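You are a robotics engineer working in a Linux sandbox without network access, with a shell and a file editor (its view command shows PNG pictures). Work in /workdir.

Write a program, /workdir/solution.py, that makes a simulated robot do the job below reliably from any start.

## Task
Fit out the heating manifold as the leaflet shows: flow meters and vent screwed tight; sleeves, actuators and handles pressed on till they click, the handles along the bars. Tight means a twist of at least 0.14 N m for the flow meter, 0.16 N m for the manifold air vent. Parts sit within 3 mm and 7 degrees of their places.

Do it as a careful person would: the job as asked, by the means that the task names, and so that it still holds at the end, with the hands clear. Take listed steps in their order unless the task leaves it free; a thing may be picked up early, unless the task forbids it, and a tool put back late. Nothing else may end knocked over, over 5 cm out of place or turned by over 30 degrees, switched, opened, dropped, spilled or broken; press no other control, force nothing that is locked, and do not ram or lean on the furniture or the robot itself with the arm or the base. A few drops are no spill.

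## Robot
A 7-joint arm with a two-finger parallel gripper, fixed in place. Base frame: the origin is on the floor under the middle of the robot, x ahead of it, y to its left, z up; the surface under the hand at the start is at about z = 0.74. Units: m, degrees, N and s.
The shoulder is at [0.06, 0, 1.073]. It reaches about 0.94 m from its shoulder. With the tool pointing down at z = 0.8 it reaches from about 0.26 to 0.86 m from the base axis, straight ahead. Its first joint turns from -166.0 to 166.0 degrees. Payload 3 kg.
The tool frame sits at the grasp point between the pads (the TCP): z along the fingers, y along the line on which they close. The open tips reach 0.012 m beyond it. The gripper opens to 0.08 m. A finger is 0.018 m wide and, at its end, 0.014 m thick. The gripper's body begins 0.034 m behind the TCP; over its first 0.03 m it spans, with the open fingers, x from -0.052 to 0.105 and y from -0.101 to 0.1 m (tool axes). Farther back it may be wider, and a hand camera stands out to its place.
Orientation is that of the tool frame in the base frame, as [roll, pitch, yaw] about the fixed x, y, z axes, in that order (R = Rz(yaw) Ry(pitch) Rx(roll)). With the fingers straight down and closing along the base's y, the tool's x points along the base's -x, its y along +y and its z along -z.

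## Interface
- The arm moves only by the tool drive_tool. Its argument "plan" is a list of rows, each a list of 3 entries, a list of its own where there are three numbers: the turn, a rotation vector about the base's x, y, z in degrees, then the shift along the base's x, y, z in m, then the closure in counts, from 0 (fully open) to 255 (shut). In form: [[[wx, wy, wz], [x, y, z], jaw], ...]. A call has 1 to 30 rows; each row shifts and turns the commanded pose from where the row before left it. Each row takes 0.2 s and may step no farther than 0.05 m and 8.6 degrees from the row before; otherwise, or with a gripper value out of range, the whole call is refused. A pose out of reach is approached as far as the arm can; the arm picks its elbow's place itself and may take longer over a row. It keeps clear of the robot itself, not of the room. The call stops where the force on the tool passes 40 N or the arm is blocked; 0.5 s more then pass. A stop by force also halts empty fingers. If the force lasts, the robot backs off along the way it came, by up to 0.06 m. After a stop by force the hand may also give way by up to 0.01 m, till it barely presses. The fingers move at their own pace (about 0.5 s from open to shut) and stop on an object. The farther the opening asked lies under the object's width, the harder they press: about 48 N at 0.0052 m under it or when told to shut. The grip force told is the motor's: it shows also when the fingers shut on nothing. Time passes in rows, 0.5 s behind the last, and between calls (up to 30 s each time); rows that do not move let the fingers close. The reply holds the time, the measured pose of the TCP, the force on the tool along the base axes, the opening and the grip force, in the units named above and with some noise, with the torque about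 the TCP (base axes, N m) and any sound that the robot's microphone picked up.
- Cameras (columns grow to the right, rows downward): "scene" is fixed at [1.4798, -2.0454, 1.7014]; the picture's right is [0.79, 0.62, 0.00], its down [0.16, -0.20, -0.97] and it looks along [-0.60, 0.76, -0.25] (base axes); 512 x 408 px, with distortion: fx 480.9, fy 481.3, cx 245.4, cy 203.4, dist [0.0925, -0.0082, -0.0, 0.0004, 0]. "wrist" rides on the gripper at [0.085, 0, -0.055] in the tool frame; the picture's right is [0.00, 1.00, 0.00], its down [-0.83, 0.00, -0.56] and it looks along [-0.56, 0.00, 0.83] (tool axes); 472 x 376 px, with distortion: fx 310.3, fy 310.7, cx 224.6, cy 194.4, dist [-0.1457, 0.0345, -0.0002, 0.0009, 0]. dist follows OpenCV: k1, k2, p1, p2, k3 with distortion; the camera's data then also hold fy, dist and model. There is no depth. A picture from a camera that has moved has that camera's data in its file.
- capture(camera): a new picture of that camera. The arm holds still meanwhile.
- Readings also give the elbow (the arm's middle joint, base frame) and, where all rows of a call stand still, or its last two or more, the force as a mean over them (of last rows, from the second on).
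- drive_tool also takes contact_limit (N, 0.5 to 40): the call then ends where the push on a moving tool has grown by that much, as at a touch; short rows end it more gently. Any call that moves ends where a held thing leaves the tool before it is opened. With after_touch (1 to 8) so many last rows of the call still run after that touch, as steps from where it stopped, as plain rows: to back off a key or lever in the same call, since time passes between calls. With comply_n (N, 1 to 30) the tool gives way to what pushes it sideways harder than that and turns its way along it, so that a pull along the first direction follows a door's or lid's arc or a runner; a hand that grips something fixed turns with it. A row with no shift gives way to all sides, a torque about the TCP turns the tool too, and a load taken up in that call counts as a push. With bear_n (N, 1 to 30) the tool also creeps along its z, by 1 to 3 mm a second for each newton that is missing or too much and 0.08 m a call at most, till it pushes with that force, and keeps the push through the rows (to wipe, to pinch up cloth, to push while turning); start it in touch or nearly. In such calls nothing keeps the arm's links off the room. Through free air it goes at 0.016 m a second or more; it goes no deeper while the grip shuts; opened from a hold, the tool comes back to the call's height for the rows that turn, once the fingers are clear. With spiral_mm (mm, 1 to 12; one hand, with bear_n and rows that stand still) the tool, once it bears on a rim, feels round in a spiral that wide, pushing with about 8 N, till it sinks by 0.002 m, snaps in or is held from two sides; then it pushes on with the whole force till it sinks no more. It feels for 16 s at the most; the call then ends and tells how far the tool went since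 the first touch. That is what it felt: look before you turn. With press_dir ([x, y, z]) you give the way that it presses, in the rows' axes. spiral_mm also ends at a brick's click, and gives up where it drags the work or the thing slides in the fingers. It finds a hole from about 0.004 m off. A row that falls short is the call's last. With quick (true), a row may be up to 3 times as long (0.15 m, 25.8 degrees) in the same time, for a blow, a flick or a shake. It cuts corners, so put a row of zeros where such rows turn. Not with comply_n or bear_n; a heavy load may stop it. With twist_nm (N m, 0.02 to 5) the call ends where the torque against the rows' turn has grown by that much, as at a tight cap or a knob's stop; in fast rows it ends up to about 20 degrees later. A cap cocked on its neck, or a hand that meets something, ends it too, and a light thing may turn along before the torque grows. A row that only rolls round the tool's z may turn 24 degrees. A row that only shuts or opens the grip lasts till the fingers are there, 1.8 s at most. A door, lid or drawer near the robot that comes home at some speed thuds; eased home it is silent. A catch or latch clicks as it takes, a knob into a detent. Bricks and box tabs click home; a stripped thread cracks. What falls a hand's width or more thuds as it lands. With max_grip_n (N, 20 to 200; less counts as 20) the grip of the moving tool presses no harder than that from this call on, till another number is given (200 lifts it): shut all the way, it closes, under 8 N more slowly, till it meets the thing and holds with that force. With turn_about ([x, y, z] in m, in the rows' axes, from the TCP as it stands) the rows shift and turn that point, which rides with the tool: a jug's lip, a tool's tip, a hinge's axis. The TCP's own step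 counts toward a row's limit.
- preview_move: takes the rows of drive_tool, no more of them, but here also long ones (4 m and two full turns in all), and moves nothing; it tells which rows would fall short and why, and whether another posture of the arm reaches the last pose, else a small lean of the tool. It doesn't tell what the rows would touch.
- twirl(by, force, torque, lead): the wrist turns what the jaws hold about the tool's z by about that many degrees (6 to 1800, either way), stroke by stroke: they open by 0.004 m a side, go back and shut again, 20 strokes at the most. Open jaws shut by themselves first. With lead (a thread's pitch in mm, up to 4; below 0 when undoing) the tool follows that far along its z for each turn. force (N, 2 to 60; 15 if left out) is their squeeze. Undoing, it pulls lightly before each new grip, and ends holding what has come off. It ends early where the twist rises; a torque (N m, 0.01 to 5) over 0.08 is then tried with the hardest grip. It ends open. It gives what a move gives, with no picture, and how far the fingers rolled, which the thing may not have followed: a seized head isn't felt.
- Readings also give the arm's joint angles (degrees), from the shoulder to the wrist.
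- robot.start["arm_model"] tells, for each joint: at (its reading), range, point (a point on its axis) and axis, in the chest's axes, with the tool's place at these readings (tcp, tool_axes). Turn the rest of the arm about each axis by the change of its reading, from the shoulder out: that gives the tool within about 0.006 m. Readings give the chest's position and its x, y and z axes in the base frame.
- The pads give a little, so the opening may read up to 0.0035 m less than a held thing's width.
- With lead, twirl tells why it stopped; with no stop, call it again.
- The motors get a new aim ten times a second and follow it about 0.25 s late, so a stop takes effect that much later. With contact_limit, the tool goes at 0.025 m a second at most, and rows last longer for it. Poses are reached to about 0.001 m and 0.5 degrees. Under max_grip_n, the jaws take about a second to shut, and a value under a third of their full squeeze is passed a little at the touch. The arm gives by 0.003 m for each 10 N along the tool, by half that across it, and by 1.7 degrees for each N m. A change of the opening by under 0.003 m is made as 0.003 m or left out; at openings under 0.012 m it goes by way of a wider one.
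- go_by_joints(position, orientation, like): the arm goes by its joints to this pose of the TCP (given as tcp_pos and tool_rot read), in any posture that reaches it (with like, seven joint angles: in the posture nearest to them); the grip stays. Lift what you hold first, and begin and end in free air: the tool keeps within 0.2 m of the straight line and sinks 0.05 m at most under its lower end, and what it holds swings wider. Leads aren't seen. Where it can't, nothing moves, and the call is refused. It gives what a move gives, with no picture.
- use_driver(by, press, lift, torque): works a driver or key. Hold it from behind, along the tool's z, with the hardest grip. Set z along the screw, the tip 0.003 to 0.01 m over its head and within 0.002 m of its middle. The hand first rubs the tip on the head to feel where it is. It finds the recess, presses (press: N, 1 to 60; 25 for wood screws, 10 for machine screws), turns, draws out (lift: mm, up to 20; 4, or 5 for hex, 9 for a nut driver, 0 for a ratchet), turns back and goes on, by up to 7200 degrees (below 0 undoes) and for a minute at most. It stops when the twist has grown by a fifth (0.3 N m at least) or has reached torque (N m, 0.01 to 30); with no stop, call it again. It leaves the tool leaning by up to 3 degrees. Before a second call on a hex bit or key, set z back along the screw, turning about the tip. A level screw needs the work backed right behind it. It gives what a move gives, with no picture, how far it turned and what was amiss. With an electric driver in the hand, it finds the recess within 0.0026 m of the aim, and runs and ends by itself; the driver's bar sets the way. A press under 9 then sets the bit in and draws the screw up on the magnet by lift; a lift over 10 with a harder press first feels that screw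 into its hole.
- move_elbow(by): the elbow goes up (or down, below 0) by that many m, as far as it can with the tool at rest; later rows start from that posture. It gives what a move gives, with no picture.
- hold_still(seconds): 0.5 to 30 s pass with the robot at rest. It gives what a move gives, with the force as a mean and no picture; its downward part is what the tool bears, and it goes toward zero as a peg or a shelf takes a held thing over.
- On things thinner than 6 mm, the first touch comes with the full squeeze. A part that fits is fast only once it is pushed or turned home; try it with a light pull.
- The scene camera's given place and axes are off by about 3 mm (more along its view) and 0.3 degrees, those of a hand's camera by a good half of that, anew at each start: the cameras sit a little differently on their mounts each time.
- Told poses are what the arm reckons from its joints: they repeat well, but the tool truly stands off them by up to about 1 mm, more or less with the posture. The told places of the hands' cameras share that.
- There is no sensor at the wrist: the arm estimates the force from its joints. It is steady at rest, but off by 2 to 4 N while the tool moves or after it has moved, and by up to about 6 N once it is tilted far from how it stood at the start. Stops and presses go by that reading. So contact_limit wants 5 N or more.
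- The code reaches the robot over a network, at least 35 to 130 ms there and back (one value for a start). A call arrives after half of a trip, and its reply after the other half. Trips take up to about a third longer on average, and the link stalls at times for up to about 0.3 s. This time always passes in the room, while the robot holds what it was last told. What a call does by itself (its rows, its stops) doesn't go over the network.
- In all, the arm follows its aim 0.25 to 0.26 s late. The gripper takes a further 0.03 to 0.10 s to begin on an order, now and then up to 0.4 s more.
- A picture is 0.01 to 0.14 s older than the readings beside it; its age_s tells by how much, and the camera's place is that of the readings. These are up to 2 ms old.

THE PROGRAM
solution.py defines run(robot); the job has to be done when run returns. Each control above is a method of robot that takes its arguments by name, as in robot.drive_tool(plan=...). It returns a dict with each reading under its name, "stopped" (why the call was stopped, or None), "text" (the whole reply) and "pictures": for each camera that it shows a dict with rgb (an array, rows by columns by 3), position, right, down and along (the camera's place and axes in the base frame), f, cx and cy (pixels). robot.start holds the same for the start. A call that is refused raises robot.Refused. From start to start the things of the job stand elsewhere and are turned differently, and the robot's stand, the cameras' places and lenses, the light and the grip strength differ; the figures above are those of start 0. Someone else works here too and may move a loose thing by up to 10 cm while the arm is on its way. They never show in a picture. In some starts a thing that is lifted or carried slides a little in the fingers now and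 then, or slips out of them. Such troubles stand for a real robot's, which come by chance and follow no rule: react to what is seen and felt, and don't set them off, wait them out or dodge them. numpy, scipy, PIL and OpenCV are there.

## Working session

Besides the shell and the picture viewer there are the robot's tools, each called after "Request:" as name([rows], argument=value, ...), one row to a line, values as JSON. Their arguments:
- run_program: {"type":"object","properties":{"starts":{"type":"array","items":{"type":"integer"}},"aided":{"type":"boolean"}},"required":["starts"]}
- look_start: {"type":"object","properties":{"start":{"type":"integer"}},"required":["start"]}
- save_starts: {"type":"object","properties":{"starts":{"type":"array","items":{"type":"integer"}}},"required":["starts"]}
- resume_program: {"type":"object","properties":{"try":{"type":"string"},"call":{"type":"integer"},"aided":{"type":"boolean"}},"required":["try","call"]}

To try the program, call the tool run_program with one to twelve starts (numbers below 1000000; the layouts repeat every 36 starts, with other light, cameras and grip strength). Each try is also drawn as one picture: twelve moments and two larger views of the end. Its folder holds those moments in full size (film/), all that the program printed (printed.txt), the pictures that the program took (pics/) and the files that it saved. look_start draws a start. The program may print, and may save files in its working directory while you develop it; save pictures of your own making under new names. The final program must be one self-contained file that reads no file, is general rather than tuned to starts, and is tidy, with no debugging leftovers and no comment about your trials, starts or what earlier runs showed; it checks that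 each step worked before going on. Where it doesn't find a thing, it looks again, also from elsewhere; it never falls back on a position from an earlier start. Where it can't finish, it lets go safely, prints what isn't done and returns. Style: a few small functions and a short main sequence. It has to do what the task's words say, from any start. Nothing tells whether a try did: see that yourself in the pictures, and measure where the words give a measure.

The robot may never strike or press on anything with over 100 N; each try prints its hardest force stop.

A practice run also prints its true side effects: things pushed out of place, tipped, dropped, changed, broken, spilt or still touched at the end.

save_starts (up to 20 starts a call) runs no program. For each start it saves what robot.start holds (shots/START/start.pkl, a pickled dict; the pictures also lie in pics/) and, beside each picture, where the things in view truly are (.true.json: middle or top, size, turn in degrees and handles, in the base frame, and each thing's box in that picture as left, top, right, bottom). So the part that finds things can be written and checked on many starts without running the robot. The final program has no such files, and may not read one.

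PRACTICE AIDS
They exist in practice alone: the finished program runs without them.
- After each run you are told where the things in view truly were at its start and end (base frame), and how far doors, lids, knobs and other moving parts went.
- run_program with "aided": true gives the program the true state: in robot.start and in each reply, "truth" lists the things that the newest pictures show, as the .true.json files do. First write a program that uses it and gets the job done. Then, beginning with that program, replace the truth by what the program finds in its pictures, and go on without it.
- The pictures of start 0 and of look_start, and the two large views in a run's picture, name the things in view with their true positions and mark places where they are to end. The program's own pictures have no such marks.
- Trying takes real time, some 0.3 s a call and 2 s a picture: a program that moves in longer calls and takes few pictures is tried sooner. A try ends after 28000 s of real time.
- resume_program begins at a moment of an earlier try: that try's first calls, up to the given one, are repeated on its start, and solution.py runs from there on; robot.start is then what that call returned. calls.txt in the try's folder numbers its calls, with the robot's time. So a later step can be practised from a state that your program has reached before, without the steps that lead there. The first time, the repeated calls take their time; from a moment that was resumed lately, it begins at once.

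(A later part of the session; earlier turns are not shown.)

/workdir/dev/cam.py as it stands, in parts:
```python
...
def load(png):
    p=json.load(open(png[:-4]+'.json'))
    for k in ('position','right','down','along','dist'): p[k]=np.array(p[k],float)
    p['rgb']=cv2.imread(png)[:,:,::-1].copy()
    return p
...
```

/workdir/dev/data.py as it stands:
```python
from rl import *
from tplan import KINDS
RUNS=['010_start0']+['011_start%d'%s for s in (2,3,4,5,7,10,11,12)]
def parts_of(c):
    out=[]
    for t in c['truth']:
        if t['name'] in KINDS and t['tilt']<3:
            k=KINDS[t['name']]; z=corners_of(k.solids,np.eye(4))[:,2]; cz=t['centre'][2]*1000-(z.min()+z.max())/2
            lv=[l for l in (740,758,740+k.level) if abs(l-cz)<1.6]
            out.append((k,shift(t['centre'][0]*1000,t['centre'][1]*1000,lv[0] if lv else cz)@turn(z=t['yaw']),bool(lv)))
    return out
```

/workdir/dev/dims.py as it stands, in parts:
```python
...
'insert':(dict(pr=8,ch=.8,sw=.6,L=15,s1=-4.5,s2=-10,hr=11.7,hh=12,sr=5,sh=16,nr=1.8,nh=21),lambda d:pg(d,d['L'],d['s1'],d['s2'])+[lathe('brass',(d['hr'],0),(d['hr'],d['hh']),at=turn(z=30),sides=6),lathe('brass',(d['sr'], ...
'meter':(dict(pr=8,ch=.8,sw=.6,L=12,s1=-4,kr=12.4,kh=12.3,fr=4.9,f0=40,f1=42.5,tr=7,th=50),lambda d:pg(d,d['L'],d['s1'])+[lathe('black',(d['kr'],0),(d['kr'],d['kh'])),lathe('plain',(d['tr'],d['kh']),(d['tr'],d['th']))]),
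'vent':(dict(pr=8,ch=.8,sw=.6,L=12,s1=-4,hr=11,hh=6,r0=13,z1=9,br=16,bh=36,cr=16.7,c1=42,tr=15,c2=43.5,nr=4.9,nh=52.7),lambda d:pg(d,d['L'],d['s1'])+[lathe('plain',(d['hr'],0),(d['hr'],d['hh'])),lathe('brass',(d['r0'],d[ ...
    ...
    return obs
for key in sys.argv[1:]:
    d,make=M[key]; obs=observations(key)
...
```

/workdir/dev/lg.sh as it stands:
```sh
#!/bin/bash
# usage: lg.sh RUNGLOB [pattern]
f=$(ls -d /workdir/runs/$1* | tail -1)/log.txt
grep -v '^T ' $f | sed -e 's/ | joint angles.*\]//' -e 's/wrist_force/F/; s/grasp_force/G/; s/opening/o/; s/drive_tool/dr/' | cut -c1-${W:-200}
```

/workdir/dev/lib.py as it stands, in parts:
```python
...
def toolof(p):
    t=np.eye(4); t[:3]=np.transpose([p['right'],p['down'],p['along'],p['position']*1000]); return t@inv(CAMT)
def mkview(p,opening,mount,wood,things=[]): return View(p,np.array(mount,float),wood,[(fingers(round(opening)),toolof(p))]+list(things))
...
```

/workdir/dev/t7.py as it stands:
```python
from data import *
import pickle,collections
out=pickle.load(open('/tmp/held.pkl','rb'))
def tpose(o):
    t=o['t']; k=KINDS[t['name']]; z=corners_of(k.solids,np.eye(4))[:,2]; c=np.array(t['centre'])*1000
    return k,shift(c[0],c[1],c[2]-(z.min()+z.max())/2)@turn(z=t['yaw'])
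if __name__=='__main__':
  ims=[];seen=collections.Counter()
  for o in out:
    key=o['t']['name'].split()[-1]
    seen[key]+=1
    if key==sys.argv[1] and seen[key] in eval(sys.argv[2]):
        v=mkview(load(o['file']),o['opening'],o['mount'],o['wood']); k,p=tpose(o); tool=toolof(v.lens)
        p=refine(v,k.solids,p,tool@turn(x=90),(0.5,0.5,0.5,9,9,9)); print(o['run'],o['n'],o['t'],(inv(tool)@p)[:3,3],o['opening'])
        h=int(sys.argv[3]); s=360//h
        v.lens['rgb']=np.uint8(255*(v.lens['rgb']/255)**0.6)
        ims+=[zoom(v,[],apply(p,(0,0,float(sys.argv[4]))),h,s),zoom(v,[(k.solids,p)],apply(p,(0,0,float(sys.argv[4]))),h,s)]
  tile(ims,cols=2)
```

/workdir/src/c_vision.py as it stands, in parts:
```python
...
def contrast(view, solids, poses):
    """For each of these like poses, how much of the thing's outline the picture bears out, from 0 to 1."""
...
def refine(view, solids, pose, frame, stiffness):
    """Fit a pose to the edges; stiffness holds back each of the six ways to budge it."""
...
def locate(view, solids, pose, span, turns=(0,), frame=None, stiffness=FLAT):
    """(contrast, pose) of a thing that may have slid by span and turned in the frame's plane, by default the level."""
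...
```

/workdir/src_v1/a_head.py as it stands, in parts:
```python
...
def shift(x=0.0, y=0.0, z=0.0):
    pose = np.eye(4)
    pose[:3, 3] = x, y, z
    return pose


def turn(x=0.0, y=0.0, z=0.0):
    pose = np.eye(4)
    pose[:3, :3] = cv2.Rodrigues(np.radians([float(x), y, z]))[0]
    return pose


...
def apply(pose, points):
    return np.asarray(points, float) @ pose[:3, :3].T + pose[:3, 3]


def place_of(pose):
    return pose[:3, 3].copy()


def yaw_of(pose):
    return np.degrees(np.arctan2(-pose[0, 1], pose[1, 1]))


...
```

View /tmp/a.png

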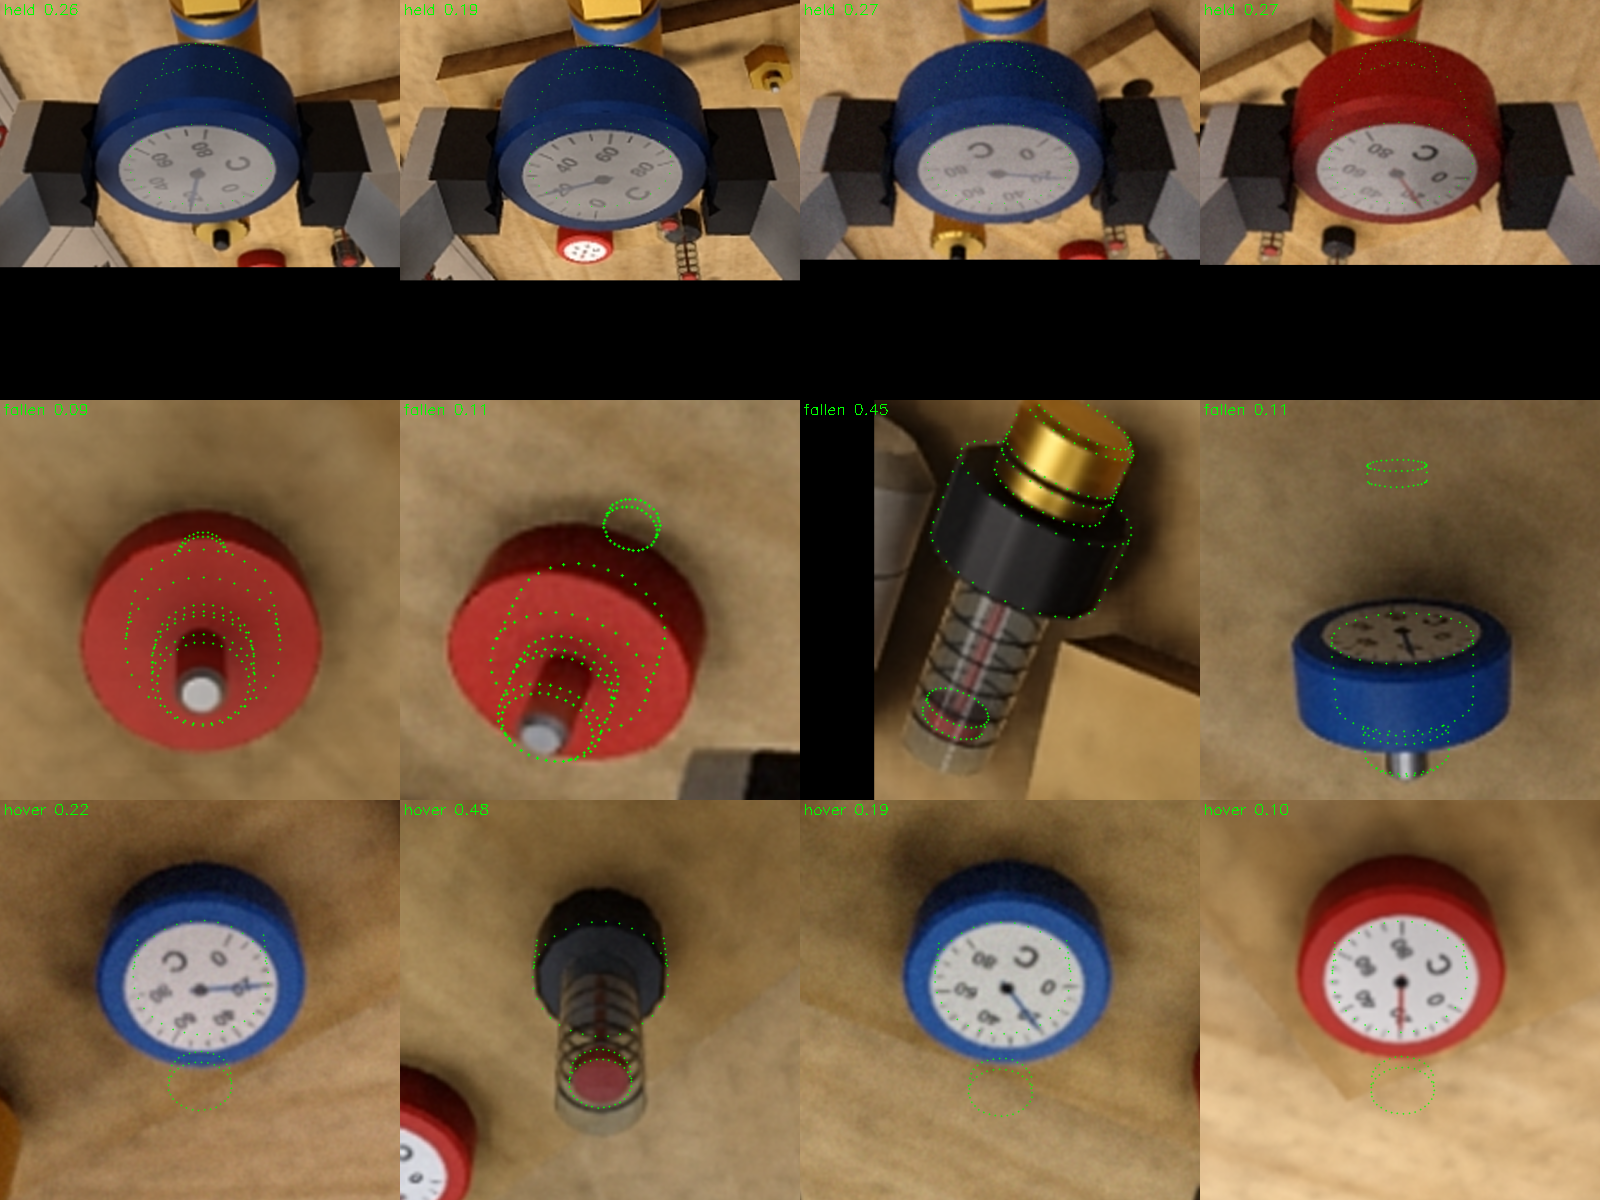

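```bash
cd /workdir/dev && sed -i "s/^'meter':/'flow meter':/; s/lathe('plain',(d\['tr'\],d\['kh'\]),(d\['tr'\],d\['th'\]))/lathe('plain',(d['fr'],d['f0']),(d['fr'],d['f1']))/; s/^for key in sys.argv\[1:\]:/for key in sys.argv[1:]:/" dims.py && python3 dims.py 'flow meter'
cat > inhand.py <<'EOF'
from t7 import *
rng=np.random.default_rng(0)
def slid(view,kind,tool,held):
    return locate(view,kind.solids,tool@held,10,range(-12,13,4),tool@turn(x=90),(0.4,0.4,0.3,0.5,3,0.3))
exec(open('/workdir/dev/inhand_try.py').read())
rows=collections.defaultdict(list)
for o in out[int(sys.argv[1])::int(sys.argv[2])]:
    v=mkview(load(o['file']),o['opening'],o['mount'],o['wood']); k,p=tpose(o); tool=toolof(v.lens)
    if o['t']['tilt']>2: continue
    if not k.period: p=shift(*place_of(p))@turn(z=yaw_of(tool))
    p0=refine(v,k.solids,p,tool@turn(x=90),(1,1,1,9,9,9)); s0=contrast(v,k.solids,p0[None])[0]
    tip=(0,0,k.corners[:,2].min()); line='%-14s %3d %-16s t%3.0f s0 %.2f'%(o['run'],o['n'],k.name,o['tilt'],s0)
    for dx,dz,a in ((0,0,0),(rng.uniform(-3,3),rng.uniform(-8,0),0),(rng.uniform(-4,4),rng.uniform(-6,2),rng.uniform(-9,9))):
        held=shift(dx,0,dz)@turn(y=a)@inv(tool)@p0
        t0=time.time(); s,q=slid(v,k,tool,held); e=tool[:3,:3].T@(apply(q,tip)-apply(p0,tip)); l=np.degrees(np.arccos(min(1,q[:3,2]@p0[:3,2])))
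        line+=' | %.2f [%5.1f %4.1f %5.1f] %4.1f%s'%(s,*e,l,' !' if np.hypot(*e[:2])>1.8 or abs(e[2])>2.5 else '  ')
    print(line,'%.1fs'%(time.time()-t0),flush=True)
EOF
echo > inhand_try.py; (python3 inhand.py 0 2 > /tmp/i0.txt &); python3 inhand.py 1 2 > /tmp/i1.txt; sleep 5; cat /tmp/i0.txt /tmp/i1.txt | sort -k3,4 | cut -c5-
```

```text
flow meter 0 {'fallen': 0.454, 'held': 0.538, 'hover': 0.494} 15
{'pr': 8, 'ch': 1.3, 'sw': 0.6, 'L': 12, 's1': -4, 'kr': 12.4, 'kh': 13.3, 'fr': 4.4, 'f0': 39.5, 'f1': 42.5, 'tr': 5.5, 'th': 48.5}
flow meter 1 {'fallen': 0.486, 'held': 0.548, 'hover': 0.557} 15
{'pr': 8, 'ch': 1.3, 'sw': 0.85, 'L': 12, 's1': -4, 'kr': 12.15, 'kh': 13.3, 'fr': 4.15, 'f0': 39.5, 'f1': 42.5, 'tr': 5.0, 'th': 48.0}
flow meter 2 {'fallen': 0.484, 'held': 0.569, 'hover': 0.573} 15
{'pr': 7.75, 'ch': 1.05, 'sw': 0.85, 'L': 12, 's1': -4, 'kr': 11.9, 'kh': 13.55, 'fr': 4.15, 'f0': 39.5, 'f1': 42.5, 'tr': 4.5, 'th': 47.5}
start10     90 actuator         t  0 s0 0.54 | 0.54 [ -0.1 -0.2  -0.1]  0.3   | 0.54 [ -0.1 -0.2  -0.1]  0.4   | 0.54 [ -0.1 -0.2  -0.1]  0.3   0.3s
start10    109 actuator         t 20 s0 0.42 | 0.68 [ -0.9  0.3   1.3]  1.0   | 0.68 [ -0.9  0.3   1.3]  1.0   | 0.68 [ -0.9  0.3   1.3]  1.0   0.2s
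start10    122 actuator         t -0 s0 0.55 | 0.56 [ -0.1 -0.1   0.1]  0.2   | 0.56 [ -0.1 -0.1   0.0]  0.1   | 0.56 [ -0.1 -0.1   0.0]  0.1   0.3s
start10    139 actuator         t 30 s0 0.54 | 0.61 [ -1.0  0.1   0.6]  2.4   | 0.44 [ -1.5  0.2   1.7]  1.6   | 0.44 [ -1.5  0.2   1.8]  1.7   0.2s
start10    154 actuator         t  0 s0 0.53 | 0.54 [ -0.2 -0.0  -0.0]  0.2   | 0.54 [ -0.2 -0.0  -0.1]  0.3   | 0.54 [ -0.2 -0.1  -0.1]  0.3   0.2s
start11    133 actuator         t -0 s0 0.31 | 0.60 [ -1.8  0.3   3.0]  0.1 ! | 0.60 [ -1.8  0.3   3.0]  0.1 ! | 0.60 [ -1.8  0.3   3.1]  0.1 ! 0.1s
start11    152 actuator         t 20 s0 0.36 | 0.70 [ -1.7  0.3   3.1]  0.7 ! | 0.70 [ -1.6  0.3   3.1]  0.7 ! | 0.70 [ -1.6  0.3   3.1]  0.8 ! 0.1s
start11    166 actuator         t -0 s0 0.32 | 0.60 [ -1.3 -0.0   2.5]  0.6 ! | 0.60 [ -1.4 -0.0   2.5]  0.6 ! | 0.60 [ -1.3 -0.0   2.5]  0.7 ! 0.3s
start11    236 actuator         t 40 s0 0.42 | 0.75 [ -1.3 -0.0   1.7]  1.0   | 0.75 [ -1.3 -0.0   1.7]  1.1   | 0.74 [ -1.2  0.0   1.7]  0.7   0.3s
start12     84 actuator         t  0 s0 0.47 | 0.49 [ -0.1 -0.2  -0.2]  0.6   | 0.49 [ -0.0 -0.2  -0.3]  0.6   | 0.49 [ -0.0 -0.2  -0.2]  0.6   0.2s
start12    124 actuator         t -0 s0 0.48 | 0.48 [  0.1 -0.1  -0.6]  0.7   | 0.48 [  0.2 -0.1  -0.6]  0.7   | 0.48 [  0.1 -0.1  -0.6]  0.7   0.2s
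start2      94 actuator         t  0 s0 0.43 | 0.57 [ -0.5  0.0   0.3]  1.4   | 0.57 [ -0.5  0.0   0.2]  1.5   | 0.57 [ -0.5  0.0   0.2]  1.4   0.2s
start2     133 actuator         t  0 s0 0.41 | 0.54 [ -0.4  0.3   0.0]  1.5   | 0.54 [ -0.4  0.3  -0.0]  1.5   | 0.54 [ -0.4  0.3  -0.1]  1.5   0.2s
start2     162 actuator         t 40 s0 0.55 | 0.68 [ -1.1  0.0   0.4]  3.1   | 0.67 [ -1.0 -0.0   0.2]  3.5   | 0.67 [ -1.1 -0.0   0.4]  3.1   0.2s
start3      97 actuator         t  0 s0 0.54 | 0.55 [  0.0 -0.3  -0.6]  1.0   | 0.55 [ -0.0 -0.3  -0.5]  1.0   | 0.54 [  0.0 -0.3  -0.7]  1.1   0.2s
start3     117 actuator         t  0 s0 0.60 | 0.61 [ -0.1 -0.1  -0.4]  0.6   | 0.61 [ -0.1 -0.1  -0.4]  0.6   | 0.38 [  3.5  0.5  -2.6]  7.4 ! 0.2s
start3     137 actuator         t 10 s0 0.76 | 0.76 [  0.2 -0.0  -0.8]  1.1   | 0.76 [  0.2 -0.0  -0.8]  1.2   | 0.76 [  0.2  0.0  -0.8]  1.1   0.2s
start3     150 actuator         t -0 s0 0.63 | 0.63 [ -0.1 -0.1  -0.2]  0.4   | 0.63 [ -0.1 -0.1  -0.2]  0.4   | 0.63 [ -0.1 -0.1  -0.2]  0.4   0.2s
start4     111 actuator         t  0 s0 0.34 | 0.42 [  1.1  0.7   1.9] 11.6   | 0.44 [ -0.7  0.0   0.6]  0.8   | 0.43 [ -0.2  0.1  -0.6]  2.0   0.3s
start4     148 actuator         t 10 s0 0.58 | 0.59 [ -0.0  0.0  -0.8]  1.2   | 0.59 [ -0.1  0.0  -0.6]  1.0   | 0.59 [  0.0  0.0  -0.9]  1.4   0.2s
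start4     161 actuator         t -0 s0 0.28 | 0.41 [ -0.9  0.3   1.0]  0.4   | 0.40 [ -0.9  0.2   0.9]  0.6   | 0.41 [ -0.8  0.2   0.7]  0.7   0.2s
start4     189 actuator         t 20 s0 0.75 | 0.76 [ -0.0 -0.0  -0.7]  1.4   | 0.76 [ -0.0 -0.1  -0.6]  1.3   | 0.76 [ -0.0 -0.1  -0.6]  1.3   0.2s
start4     202 actuator         t -0 s0 0.13 | 0.33 [ -0.4  0.2   1.4]  0.4   | 0.33 [ -0.6  0.2   1.4]  0.2   | 0.34 [ -2.0  0.2   0.7]  1.6 ! 0.2s
start5      91 actuator         t -0 s0 0.52 | 0.53 [ -0.2 -0.0  -0.0]  0.4   | 0.53 [ -0.2 -0.0  -0.0]  0.2   | 0.53 [ -0.2 -0.0  -0.1]  0.4   0.2s
start5     111 actuator         t 21 s0 0.67 | 0.66 [ -0.0 -0.1  -0.5]  1.2   | 0.66 [ -0.1 -0.1  -0.5]  1.2   | 0.66 [ -0.0 -0.1  -0.5]  1.1   0.2s
start5     127 actuator         t -0 s0 0.49 | 0.51 [ -0.1 -0.4  -0.4]  1.0   | 0.51 [ -0.1 -0.4  -0.4]  1.0   | 0.51 [ -0.1 -0.4  -0.4]  1.0   0.2s
start5     146 actuator         t 20 s0 0.66 | 0.68 [ -0.0 -0.1  -0.2]  0.7   | 0.69 [ -0.1 -0.2   0.2]  0.5   | 0.68 [ -0.0 -0.1  -0.2]  0.7   0.2s
start5     159 actuator         t  0 s0 0.51 | 0.53 [ -0.0 -0.3  -0.4]  0.7   | 0.53 [ -0.1 -0.3  -0.3]  0.6   | 0.52 [ -0.0 -0.3  -0.4]  0.7   0.3s
start7      91 actuator         t -0 s0 0.52 | 0.52 [ -0.1 -0.1  -0.2]  0.4   | 0.52 [ -0.1 -0.1  -0.2]  0.4   | 0.52 [ -0.1 -0.0  -0.2]  0.4   0.2s
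start0     147 air vent         t -0 s0 0.51 | 0.49 [ -0.4 -0.4   0.6]  0.6   | 0.49 [ -0.4 -0.4   0.6]  0.6   | 0.50 [ -0.4 -0.4   0.5]  0.6   0.2s
start10    208 blue handle      t  0 s0 0.63 | 0.66 [  0.8 -0.1  -0.1]  1.5   | 0.67 [  0.7 -0.1  -0.0]  1.4   | 0.67 [  0.7 -0.1  -0.0]  1.3   0.2s
start11    306 blue handle      t  0 s0 0.40 | 0.62 [  1.3  0.5   1.1]  2.4   | 0.62 [  0.9  0.4   1.3]  2.2   | 0.63 [ -0.4  0.2   1.9]  0.7   0.2s
start12    243 blue handle      t  0 s0 0.62 | 0.62 [  0.6  0.1  -0.3]  0.7   | 0.61 [  0.7  0.1  -0.3]  0.7   | 0.62 [  0.7  0.1  -0.4]  0.7   0.1s
start2     269 blue handle      t  0 s0 0.62 | 0.63 [  0.5 -0.1  -0.2]  0.5   | 0.62 [  0.5 -0.1  -0.3]  0.5   | 0.59 [  1.9 -0.3  -0.7]  2.7 ! 0.2s
start3     204 blue handle      t  0 s0 0.66 | 0.68 [  1.5  0.1  -0.5]  1.5   | 0.67 [  1.5 -0.0  -0.6]  1.6   | 0.67 [  1.9 -0.1  -0.7]  1.9 ! 0.2s
start4     277 blue handle      t -0 s0 0.63 | 0.65 [  0.7  0.3  -0.3]  1.1   | 0.65 [  0.7  0.3  -0.3]  1.2   | 0.66 [  0.7  0.3  -0.3]  1.1   0.3s
start5     210 blue handle      t -0 s0 0.62 | 0.62 [  0.4 -0.2  -0.1]  0.8   | 0.62 [  0.4 -0.2  -0.2]  0.9   | 0.62 [  0.5 -0.1  -0.2]  0.8   0.2s
start7     263 blue handle      t -0 s0 0.67 | 0.67 [  1.2 -0.2  -0.5]  1.4   | 0.68 [  1.1 -0.2  -0.5]  1.3   | 0.67 [  1.3 -0.2  -0.5]  1.5   0.2s
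start10    173 blue thermometer t  0 s0 0.76 | 0.76 [  0.3 -0.0  -0.1]  0.4   | 0.76 [  0.3 -0.0  -0.1]  0.5   | 0.76 [  0.3 -0.0  -0.1]  0.5   0.2s
start11    274 blue thermometer t  0 s0 0.78 | 0.78 [ -0.3  0.1   0.2]  0.2   | 0.78 [ -0.2  0.1   0.2]  0.2   | 0.78 [ -0.2  0.1   0.1]  0.2   0.2s
start12    211 blue thermometer t  0 s0 0.76 | 0.76 [  0.1 -0.0  -0.0]  0.1   | 0.76 [  0.1 -0.0  -0.0]  0.1   | 0.76 [  0.1 -0.1  -0.1]  0.1   0.2s
start2     239 blue thermometer t  0 s0 0.79 | 0.79 [  0.2 -0.2  -0.1]  0.5   | 0.79 [  0.2 -0.2  -0.1]  0.5   | 0.79 [  0.2 -0.2  -0.1]  0.5   0.2s
start3     168 blue thermometer t -0 s0 0.77 | 0.78 [  0.6 -0.1  -0.2]  0.8   | 0.78 [  0.7 -0.1  -0.2]  0.8   | 0.78 [  0.7 -0.0  -0.2]  0.8   0.2s
start4     241 blue thermometer t -0 s0 0.78 | 0.78 [ -0.0 -0.2  -0.0]  0.4   | 0.78 [ -0.0 -0.2  -0.0]  0.3   | 0.78 [  0.0 -0.2  -0.0]  0.3   0.2s
start5     178 blue thermometer t  0 s0 0.79 | 0.79 [ -0.2  0.1   0.1]  0.2   | 0.79 [ -0.1  0.1   0.0]  0.3   | 0.79 [ -0.2  0.1   0.1]  0.3   0.3s
start7     234 blue thermometer t -0 s0 0.81 | 0.82 [  0.5 -0.1  -0.2]  0.6   | 0.82 [  0.5 -0.1  -0.2]  0.6   | 0.82 [  0.6 -0.1  -0.2]  0.6   0.3s
start0      76 flow meter       t  0 s0 0.50 | 0.52 [  0.3 -0.2  -0.4]  0.4   | 0.48 [ -1.9 -0.1   3.2]  4.2 ! | 0.48 [ -1.7 -0.1   3.1]  4.2 ! 0.2s
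start0     100 flow meter       t -0 s0 0.54 | 0.55 [ -0.6  0.0   1.5]  2.2   | 0.56 [ -0.2  0.1   0.9]  1.6   | 0.55 [ -0.3  0.1   1.1]  1.7   0.1s
start0     126 flow meter       t  0 s0 0.52 | 0.56 [ -0.6  0.0   1.0]  1.6   | 0.55 [ -0.6  0.0   0.9]  1.3   | 0.56 [ -0.5  0.1   1.0]  1.6   0.1s
start10    229 red handle       t  0 s0 0.62 | 0.64 [  1.0 -0.2  -0.4]  1.4   | 0.64 [  0.9 -0.2  -0.3]  1.4   | 0.64 [  0.9 -0.2  -0.3]  1.3   0.2s
start2     286 red handle       t-10 s0 0.17 | 0.37 [ -6.8 -0.2   4.9]  3.1 ! | 0.38 [ -6.0 -0.2   4.4]  2.8 ! | 0.37 [ -6.7 -0.2   4.7]  3.2 ! 0.2s
start2     301 red handle       t -1 s0 0.56 | 0.55 [  0.5 -0.1  -0.0]  0.6   | 0.55 [  0.5 -0.1  -0.1]  0.6   | 0.51 [  1.0 -0.2  -0.2]  2.2   0.2s
start3     225 red handle       t -0 s0 0.68 | 0.71 [  1.6  0.0  -0.6]  1.7   | 0.71 [  1.4  0.0  -0.5]  1.6   | 0.71 [  1.6  0.1  -0.6]  1.8   0.2s
start5     233 red handle       t -0 s0 0.66 | 0.64 [  0.7 -0.1  -0.3]  0.7   | 0.64 [  0.6 -0.1  -0.3]  0.6   | 0.64 [  0.7 -0.1  -0.3]  0.7   0.2s
start7     280 red handle       t-48 s0 0.76 | 0.76 [  0.2  0.1   0.2]  1.1   | 0.76 [  0.0  0.1   0.3]  1.1   | 0.75 [ -0.1  0.1   0.3]  1.0   0.1s
start7     318 red handle       t  0 s0 0.64 | 0.67 [  2.0  0.1  -1.1]  1.6 ! | 0.68 [  2.0  0.1  -1.1]  1.6 ! | 0.67 [  2.0  0.1  -1.1]  1.6 ! 0.1s
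start10    193 red thermometer  t  0 s0 0.73 | 0.74 [  0.5  0.0  -0.2]  0.6   | 0.74 [  0.5  0.0  -0.2]  0.6   | 0.74 [  0.5  0.0  -0.2]  0.6   0.2s
start11    289 red thermometer  t  0 s0 0.74 | 0.75 [ -0.3  0.0   0.3]  0.1   | 0.75 [ -0.4  0.0   0.3]  0.1   | 0.75 [ -0.3  0.0   0.2]  0.1   0.2s
start12    229 red thermometer  t -0 s0 0.75 | 0.74 [  0.3 -0.0  -0.2]  0.2   | 0.74 [  0.3  0.0  -0.2]  0.3   | 0.74 [  0.4 -0.0  -0.2]  0.2   0.2s
start2     253 red thermometer  t  0 s0 0.76 | 0.76 [ -0.1  0.1   0.0]  0.2   | 0.76 [ -0.1  0.1   0.0]  0.2   | 0.76 [ -0.0  0.1  -0.0]  0.2   0.3s
start3     190 red thermometer  t -0 s0 0.81 | 0.81 [  0.3 -0.2  -0.1]  0.5   | 0.81 [  0.3 -0.2  -0.1]  0.5   | 0.81 [  0.3 -0.2  -0.1]  0.5   0.2s
start4     258 red thermometer  t  0 s0 0.78 | 0.78 [ -0.1  0.1   0.0]  0.3   | 0.78 [ -0.1  0.1   0.0]  0.3   | 0.78 [ -0.1  0.1   0.0]  0.3   0.2s
start5     195 red thermometer  t  0 s0 0.76 | 0.75 [  0.1 -0.2  -0.0]  0.5   | 0.75 [  0.1 -0.2  -0.0]  0.5   | 0.75 [  0.1 -0.2  -0.0]  0.5   0.2s
start7     248 red thermometer  t  0 s0 0.80 | 0.80 [  0.1 -0.2  -0.1]  0.4   | 0.80 [  0.2 -0.2  -0.1]  0.4   | 0.80 [  0.2 -0.2  -0.1]  0.4   0.2s
start0     169 sleeve           t -0 s0 0.72 | 0.74 [ -0.1 -0.1  -0.0]  0.8   | 0.73 [ -0.1 -0.1  -0.0]  0.8   | 0.74 [ -0.1 -0.1  -0.1]  0.8   0.2s
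start4     295 sleeve           t  0 s0 0.86 | 0.86 [ -0.2 -0.1   0.1]  0.2   | 0.86 [ -0.2 -0.1   0.1]  0.2   | 0.86 [ -0.1 -0.1   0.1]  0.2   0.2s
start4     310 sleeve           t -0 s0 0.86 | 0.86 [  0.0 -0.1   0.1]  0.3   | 0.86 [  0.0 -0.1   0.1]  0.3   | 0.86 [  0.0 -0.1   0.1]  0.3   0.2s
start0      28 valve insert     t  0 s0 0.61 | 0.61 [ -0.0 -0.0   0.0]  0.0   | 0.61 [  0.0 -0.0  -0.0]  0.0   | 0.61 [ -0.1 -0.0   0.1]  0.2   0.4s
start0      46 valve insert     t -0 s0 0.58 | 0.59 [ -0.2  0.1   0.3]  0.6   | 0.60 [ -0.3  0.1   0.5]  0.9   | 0.60 [ -0.3  0.2   0.5]  1.0   0.3s
start0      62 valve insert     t  0 s0 0.60 | 0.60 [ -0.1  0.0  -0.0]  0.1   | 0.60 [ -0.1  0.0   0.1]  0.1   | 0.60 [ -0.1  0.0   0.0]  0.1   0.4s
start10     36 valve insert     t  0 s0 0.56 | 0.56 [ -0.1 -0.1   0.0]  0.3   | 0.56 [ -0.1 -0.1  -0.0]  0.3   | 0.56 [ -0.1 -0.1  -0.0]  0.3   0.3s
start10     52 valve insert     t  0 s0 0.36 | 0.51 [ -0.8 -0.2  -0.8]  1.5   | 0.51 [ -0.9 -0.2  -0.6]  1.4   | 0.51 [ -0.9 -0.2  -0.6]  1.4   0.3s
start10     71 valve insert     t -0 s0 0.62 | 0.60 [  0.0 -0.1  -0.3]  0.8   | 0.61 [  0.1 -0.1  -0.3]  0.8   | 0.61 [  0.0 -0.1  -0.1]  0.6   0.4s
start11     58 valve insert     t -0 s0 0.35 | 0.54 [ -0.4  0.0   1.9]  0.8   | 0.54 [ -0.4  0.0   1.9]  0.8   | 0.54 [ -0.6  0.0   2.1]  1.1   0.3s
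start11     97 valve insert     t  0 s0 0.47 | 0.52 [ -0.7 -0.3   0.9]  1.3   | 0.52 [ -0.7 -0.2   0.9]  1.3   | 0.52 [ -0.5 -0.3   0.6]  1.3   0.3s
start12     34 valve insert     t -0 s0 0.56 | 0.55 [ -0.1 -0.1   0.3]  0.9   | 0.56 [ -0.1 -0.1   0.4]  1.0   | 0.56 [ -0.1 -0.1   0.4]  1.0   0.3s
start12     48 valve insert     t  0 s0 0.55 | 0.57 [  0.1 -0.1  -0.0]  0.6   | 0.57 [  0.1 -0.1  -0.0]  0.6   | 0.57 [  0.0 -0.1   0.2]  1.0   0.3s
start12     68 valve insert     t  0 s0 0.63 | 0.63 [  0.1 -0.1  -0.3]  0.6   | 0.62 [  0.2 -0.1  -0.4]  0.8   | 0.62 [  0.2 -0.1  -0.3]  0.8   0.3s
start2      37 valve insert     t -0 s0 0.57 | 0.62 [  1.3 -0.6  -0.4]  1.5   | 0.62 [  1.3 -0.6  -0.4]  1.5   | 0.61 [  1.2 -0.5  -0.3]  1.7   0.4s
start2      58 valve insert     t -0 s0 0.58 | 0.58 [  0.4 -0.3   0.0]  1.1   | 0.57 [  0.5 -0.3  -0.0]  1.1   | 0.58 [  0.4 -0.3   0.1]  1.2   0.4s
start3      36 valve insert     t  0 s0 0.64 | 0.65 [  0.0 -0.1   0.1]  0.5   | 0.65 [ -0.1 -0.1   0.2]  0.6   | 0.65 [ -0.1 -0.1   0.2]  0.8   0.4s
start3      58 valve insert     t  0 s0 0.59 | 0.61 [  0.2 -0.0  -0.2]  0.2   | 0.61 [  0.2 -0.0  -0.2]  0.2   | 0.61 [  0.1 -0.0  -0.1]  0.2   0.4s
start4      24 valve insert     t  0 s0 0.57 | 0.56 [  0.2  0.0  -0.1]  0.2   | 0.57 [  0.1  0.0  -0.1]  0.1   | 0.56 [  0.1  0.0  -0.1]  0.2   0.4s
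start4      42 valve insert     t  0 s0 0.50 | 0.55 [  0.2 -0.6  -0.4]  2.4   | 0.55 [  0.1 -0.6  -0.2]  2.1   | 0.55 [  0.3 -0.6  -0.5]  2.3   0.4s
start4      78 valve insert     t -0 s0 0.57 | 0.57 [  0.2 -0.2  -0.1]  0.7   | 0.57 [  0.2 -0.2  -0.1]  0.7   | 0.57 [  0.2 -0.2   0.1]  1.1   0.4s
start5      36 valve insert     t  0 s0 0.57 | 0.57 [ -0.1 -0.0   0.2]  0.4   | 0.57 [ -0.1 -0.0   0.2]  0.3   | 0.57 [ -0.1 -0.0   0.2]  0.4   0.3s
start5      53 valve insert     t -0 s0 0.53 | 0.55 [ -0.0 -0.3  -0.3]  1.1   | 0.55 [  0.0 -0.3  -0.3]  1.1   | 0.55 [ -0.0 -0.3  -0.3]  1.1   0.4s
start5      72 valve insert     t -0 s0 0.62 | 0.61 [  0.0 -0.1  -0.2]  0.8   | 0.61 [  0.0 -0.1  -0.3]  0.9   | 0.61 [  0.0 -0.1  -0.3]  0.9   0.5s
start7      37 valve insert     t -0 s0 0.62 | 0.62 [  0.2 -0.2  -0.1]  0.4   | 0.62 [  0.2 -0.2  -0.2]  0.4   | 0.62 [  0.2 -0.2  -0.2]  0.4   0.3s
start7      55 valve insert     t -0 s0 0.60 | 0.59 [  0.1  0.2   0.0]  0.7   | 0.59 [  0.1  0.2   0.0]  0.7   | 0.59 [  0.0  0.2   0.1]  0.8   0.3s
start7      76 valve insert     t  0 s0 0.67 | 0.67 [  0.2 -0.1  -0.4]  0.8   | 0.67 [  0.2 -0.1  -0.4]  0.8   | 0.67 [  0.1 -0.1  -0.4]  0.7   0.4s
```

```bash
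cd /workdir && python3 - <<'EOF'
import pickle,numpy as np
for s in range(20):
    d=pickle.load(open(f'shots/{s}/start.pkl','rb'))
    m=d['arm_model']
    if s==0: print(d.keys()); print(m)
    print(s,d['chest position'],np.round(d['chest axes'][0],4),d['tcp_pos'],d['joint angles'][0],d['joint angles'][2], (m['joints'][1]['point'] if 'joints' in m else None))
EOF
W=260 dev/lg.sh 010_start0 | grep -E "gap|press|twirl|check" | cut -c1-250 | head -50
```

```text
dict_keys(['stopped', 'text', 'clock', 'tcp_pos', 'tool_rot', 'wrist_force', 'wrist_torque', 'opening', 'grasp_force', 'joint angles', 'elbow', 'chest position', 'chest axes', 'pictures', 'arm_model'])
{'at': [74.99, -23.32, 1.64, 148.04, 0.84, 55.26, 75.98], 'range': [[-164.0, 164.0], [-99.0, 99.0], [-164.0, 164.0], [6.0, 174.0], [-164.0, 164.0], [-33.0, 179.0], [-209.0, 119.0]], 'point': [[0.06, 0.0, 0.0], [0.06, 0.0, 0.0], [0.0276, -0.1208, 0.2902], [0.0449, -0.0471, 0.3228], [0.1313, 0.3051, 0.1719], [0.1313, 0.3051, 0.1719], [0.1525, 0.3906, 0.0649]], 'axis': [[0.0, 0.0, 1.0], [-0.9659, 0.259, 0.0], [-0.1025, -0.3824, 0.9183], [-0.9723, 0.2335, -0.0113], [0.1982, 0.7977, -0.5696], [-0.9704, 0.2417, 0.0007], [-0.0006, 0.0005, -1.0]], 'slides': [False, False, False, False, False, False, False], 'tcp': [0.1524, 0.3906, -0.0351], 'tool_axes': [[-1.0, -0.0006, 0.0006], [-0.0006, 1.0, 0.0005], [-0.0006, 0.0005, -1.0]]}
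0 [-0.0, 0.0, 1.073] [1.e+00 2.e-04 0.e+00] [0.1521, 0.3906, 1.0379] 75.0 1.6 None
1 [-0.0001, -0.0001, 1.0731] [1. 0. 0.] [0.4006, 0.2744, 1.0214] 38.5 0.3 None
2 [0.0001, 0.0, 1.073] [1.e+00 2.e-04 0.e+00] [0.3485, 0.3037, 1.1049] 45.2 1.1 None
3 [0.0001, -0.0001, 1.073] [1.e+00 2.e-04 0.e+00] [0.09, 0.5344, 1.1185] 79.2 7.4 None
4 [-0.0002, -0.0001, 1.073] [1.e+00 2.e-04 0.e+00] [0.3902, 0.2897, 1.0195] 41.0 0.2 None
5 [0.0, -0.0001, 1.0731] [1. 0. 0.] [0.3448, 0.3413, 1.1153] 49.5 0.6 None
6 [-0.0, -0.0001, 1.0733] [1.e+00 2.e-04 0.e+00] [0.4395, 0.1709, 1.1164] 23.2 0.9 None
7 [-0.0002, 0.0, 1.073] [1. 0. 0.] [0.087, 0.5045, 1.1221] 69.3 16.6 None
8 [-0.0, -0.0001, 1.073] [1. 0. 0.] [-0.0848, 0.3673, 1.0235] 104.8 6.7 None
9 [-0.0001, -0.0002, 1.073] [1. 0. 0.] [0.3944, -0.0049, 1.0802] 3.1 -3.6 None
10 [0.0001, -0.0001, 1.0727] [1.e+00 2.e-04 0.e+00] [0.0505, 0.3876, 1.0893] 66.5 22.4 None
11 [0.0, -0.0001, 1.073] [1.e+00 2.e-04 0.e+00] [0.1552, 0.5263, 1.0754] 79.6 0.1 None
12 [0.0, 0.0002, 1.073] [1. 0. 0.] [0.3875, 0.1543, 1.0974] 23.2 1.8 None
13 [-0.0001, -0.0001, 1.0731] [ 1.e+00 -4.e-04  0.e+00] [0.3992, 0.3923, 1.0365] 48.5 0.7 None
14 [-0.0, 0.0001, 1.073] [1.e+00 2.e-04 0.e+00] [0.4465, 0.2607, 1.0241] 34.0 0.0 None
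15 [0.0001, 0.0002, 1.0728] [ 1.e+00 -4.e-04  0.e+00] [0.5334, -0.0045, 1.0286] -0.7 0.2 None
16 [0.0001, 0.0001, 1.073] [1. 0. 0.] [0.3164, 0.4611, 1.1099] 59.3 1.6 None
17 [0.0001, 0.0001, 1.0732] [1. 0. 0.] [0.4354, 0.1284, 1.0494] 16.9 1.9 None
18 [-0.0, 0.0, 1.073] [1. 0. 0.] [0.3889, 0.152, 1.0513] 23.3 1.5 None
19 [0.0001, 0.0, 1.0731] [1. 0. 0.] [0.4776, 0.0899, 1.0425] 11.8 0.3 None
# gap 2.69 <2.2 0.0 1.3 y0.1 l0.1>
# check 0.53 <1.0 1.8 -0.3 y-2.8 l0.9>
# gap 1.72 <-1.9 3.4 1.5 y-0.1 l0.2>
# check 0.54 <0.6 1.5 0.2 y0.0 l0.3>
# gap -0.39 <-3.8 -0.1 1.8 y0.1 l0.2>
# check 0.56 <-0.5 -0.1 -0.1 y0.3 l0.2>
# gap 5.64 <-2.0 1.1 7.1 y-0.1 l0.2>
85 twirl {'by': 1800, 'force': 20, 'torque': 0.24, 'lead': 1.5} t=191.8 p=[542.7, 280.6, 860.8] r=[-179.8, -0.5, 73.8] F: [-0.1, -0.1, 0.9] | mean force: [0.08, -0.28, 0.8] | o: 0.023 | G: 0.1 | fingers rolled: 1140.0 | strokes: 7
# twirl None <542.7 280.6 860.8 y-106.2 l179>
86 twirl {'by': 1800, 'force': 20, 'torque': 0.24, 'lead': 1.5} t=211.9 p=[543.1, 281.8, 861.5] r=[179.7, -1.0, 159.0] F: [-0.4, -2.6, 3.0] | o: 0.014 | G: 48.0 | stopped: the force on the tool passed its limit at 40 N (the readings are from after th
# twirl the force on the tool passed its limit at 40 N (the readings are from after the stop); the commanded pose is now the measured one <543.1 281.8 861.5 y-21.0 l179>
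87 twirl {'by': 1800, 'force': 20, 'torque': 0.24, 'lead': 1.5} t=239.0 p=[543.2, 281.9, 861.3] r=[179.3, -0.2, -144.3] F: [0.3, 0.3, -0.6] | mean force: [0.15, 0.11, -0.54] | o: 0.0238 | G: 0.1 | fingers rolled: 120.0 | strokes: 4 | stopped: the twi
# twirl the twist at the wrist rose to the torque asked for <543.2 281.9 861.3 y35.7 l179>
# check 0.49 <1.1 0.2 0.7 y-9.8 l1.2>
# gap 9.36 <-8.4 -5.7 16.5 y-0.2 l0.7>
107 dr {'plan': 3, 'bear_n': 12, 'spiral_mm': 4, 'press_dir': [0, 0, -1]} t=267.2 p=[503.3, 321.1, 865.1] r=[-179.7, -0.2, -49.6] F: [0.2, 0.5, 0.8] | mean force: [-1.55, -0.16, 8.09] | o: 0.014 | G: 48.6 | stopped in row 3: it sank and bears again, 
# gap 4.86 <-7.9 -6.9 11.9 y-0.2 l0.7>
111 twirl {'by': 1800, 'force': 20, 'torque': 0.24, 'lead': 1.5} t=334.3 p=[503.8, 317.4, 862.4] r=[179.9, 0.3, 74.3] F: [-0.2, 0.5, -0.4] | mean force: [-0.33, -0.13, -0.25] | o: 0.023 | G: 0.1 | fingers rolled: 1140.0 | strokes: 7
# twirl None <503.8 317.4 862.4 y-105.7 l180>
112 twirl {'by': 1800, 'force': 20, 'torque': 0.24, 'lead': 1.5} t=364.6 p=[504.2, 320.5, 864.3] r=[179.9, -0.7, 147.4] F: [1.3, 1.1, 0.1] | mean force: [1.31, 1.03, -0.09] | o: 0.0437 | G: 0.1 | fingers rolled: 135.0 | strokes: 3 | stopped: the twis
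# twirl the twist at the wrist rose to the torque asked for <504.2 320.5 864.3 y-32.6 l179>
# check 0.52 <-0.3 0.0 1.3 y-8.3 l0.8>
# gap 4.99 <-2.2 2.9 4.8 y-0.3 l0.0>
132 twirl {'by': 1800, 'force': 20, 'torque': 0.24, 'lead': 1.5} t=457.4 p=[465.3, 359.2, 860.8] r=[-179.9, -0.7, 124.6] F: [-0.3, -0.5, -0.1] | o: 0.014 | G: 48.1 | stopped: the force on the tool passed its limit at 40 N (the readings are from after
# twirl the force on the tool passed its limit at 40 N (the readings are from after the stop); the commanded pose is now the measured one <465.3 359.2 860.8 y-55.4 l179>
133 twirl {'by': 1800, 'force': 20, 'torque': 0.24, 'lead': 1.5} t=483.2 p=[462.5, 360.3, 860.9] r=[179.6, -0.5, 161.1] F: [0.7, -0.1, 0.0] | mean force: [0.54, -0.05, -0.27] | o: 0.0239 | G: 0.0 | fingers rolled: 171.0 | strokes: 3 | stopped: the tw
# twirl the twist at the wrist rose to the torque asked for <462.5 360.3 860.9 y-18.9 l179>
# check 0.57 <-0.0 0.2 0.9 y7.4 l0.7>
# gap 9.23 <5.8 6.8 2.9 y-0.0 l0.6>
154 dr {'plan': 3, 'bear_n': 12, 'spiral_mm': 4, 'press_dir': [0, 0, -1]} t=529.4 p=[584.4, 240.4, 865.0] r=[179.9, 0.0, -45.8] F: [7.0, 3.6, 5.9] | mean force: [1.76, 0.97, 5.67] | o: 0.0312 | G: 47.8
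# gap 3.73 <4.0 9.3 -2.0 y-0.4 l0.5>
158 twirl {'by': 1800, 'force': 20, 'torque': 0.26, 'lead': 1.5} t=606.7 p=[584.1, 240.7, 862.7] r=[-179.6, -0.7, -164.9] F: [1.2, 0.1, 0.9] | mean force: [1.11, 0.11, 0.85] | o: 0.052 | G: 0.1 | fingers rolled: 1076.0 | strokes: 8 | stopped: the twi
# twirl the twist at the wrist rose to the torque asked for <584.1 240.7 862.7 y15.1 l179>
# check 0.59 <1.4 0.1 -0.8 y-0.3 l1.0>
# gap 0.53 <1.2 -0.3 -0.4 y0.2 l0.1>
# press 20 True <542.2 281.5 819.4 y75.2 l0.2>
```

```bash
cd /workdir && cat runs/01[012]*/log.txt | grep -o 'stopped[^|]*' | sed -e 's/row [0-9]*/row N/; s/[0-9.-]\+/#/g' | cut -c1-260 | sort | uniq -c | sort -rn | head -20; cat runs/01[01]*/log.txt | grep "spiral_mm" | grep -o 'G\?grasp_force.*' | sed 's/ | joint angles.*\]//' | cut -c1-300 | head -8
```

```text
     94 stopped in row N: the force on the tool changed by as much as was asked; the commanded pose now lies on the row's line, as far along as the tool got
     28 stopped in row N: it sank and bears again, or is held from two sides; the commanded pose is now the measured one
      9 stopped in row N: the force on the tool passed its limit at # N (the readings are from after the stop); the commanded pose is now the measured one
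      6 stopped in row N: the held thing left the tool; the commanded pose is now the measured one
      5 stopped in row N: the arm was blocked; the commanded pose is now the measured one
      4 stopped: the twist at the wrist rose to the torque asked for
      2 stopped: the force on the tool passed its limit at # N (the readings are from after the stop); the commanded pose is now the measured one 
      1 stopped in row N: the arm was blocked (forearm on something outside); the commanded pose is now the measured one
grasp_force: 48.6 | stopped in row 3: it sank and bears again, or is held from two sides; the commanded pose is now the measured one
grasp_force: 47.8
grasp_force: 43.5 | stopped in row 3: it sank and bears again, or is held from two sides; the commanded pose is now the measured one
grasp_force: 43.0 | stopped in row 3: it sank and bears again, or is held from two sides; the commanded pose is now the measured one
grasp_force: 44.0 | stopped in row 3: it sank and bears again, or is held from two sides; the commanded pose is now the measured one
grasp_force: 38.1 | stopped in row 3: it sank and bears again, or is held from two sides; the commanded pose is now the measured one
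grasp_force: 38.2 | stopped in row 3: it sank and bears again, or is held from two sides; the commanded pose is now the measured one
grasp_force: 38.0 | stopped in row 3: it sank and bears again, or is held from two sides; the commanded pose is now the measured one
```

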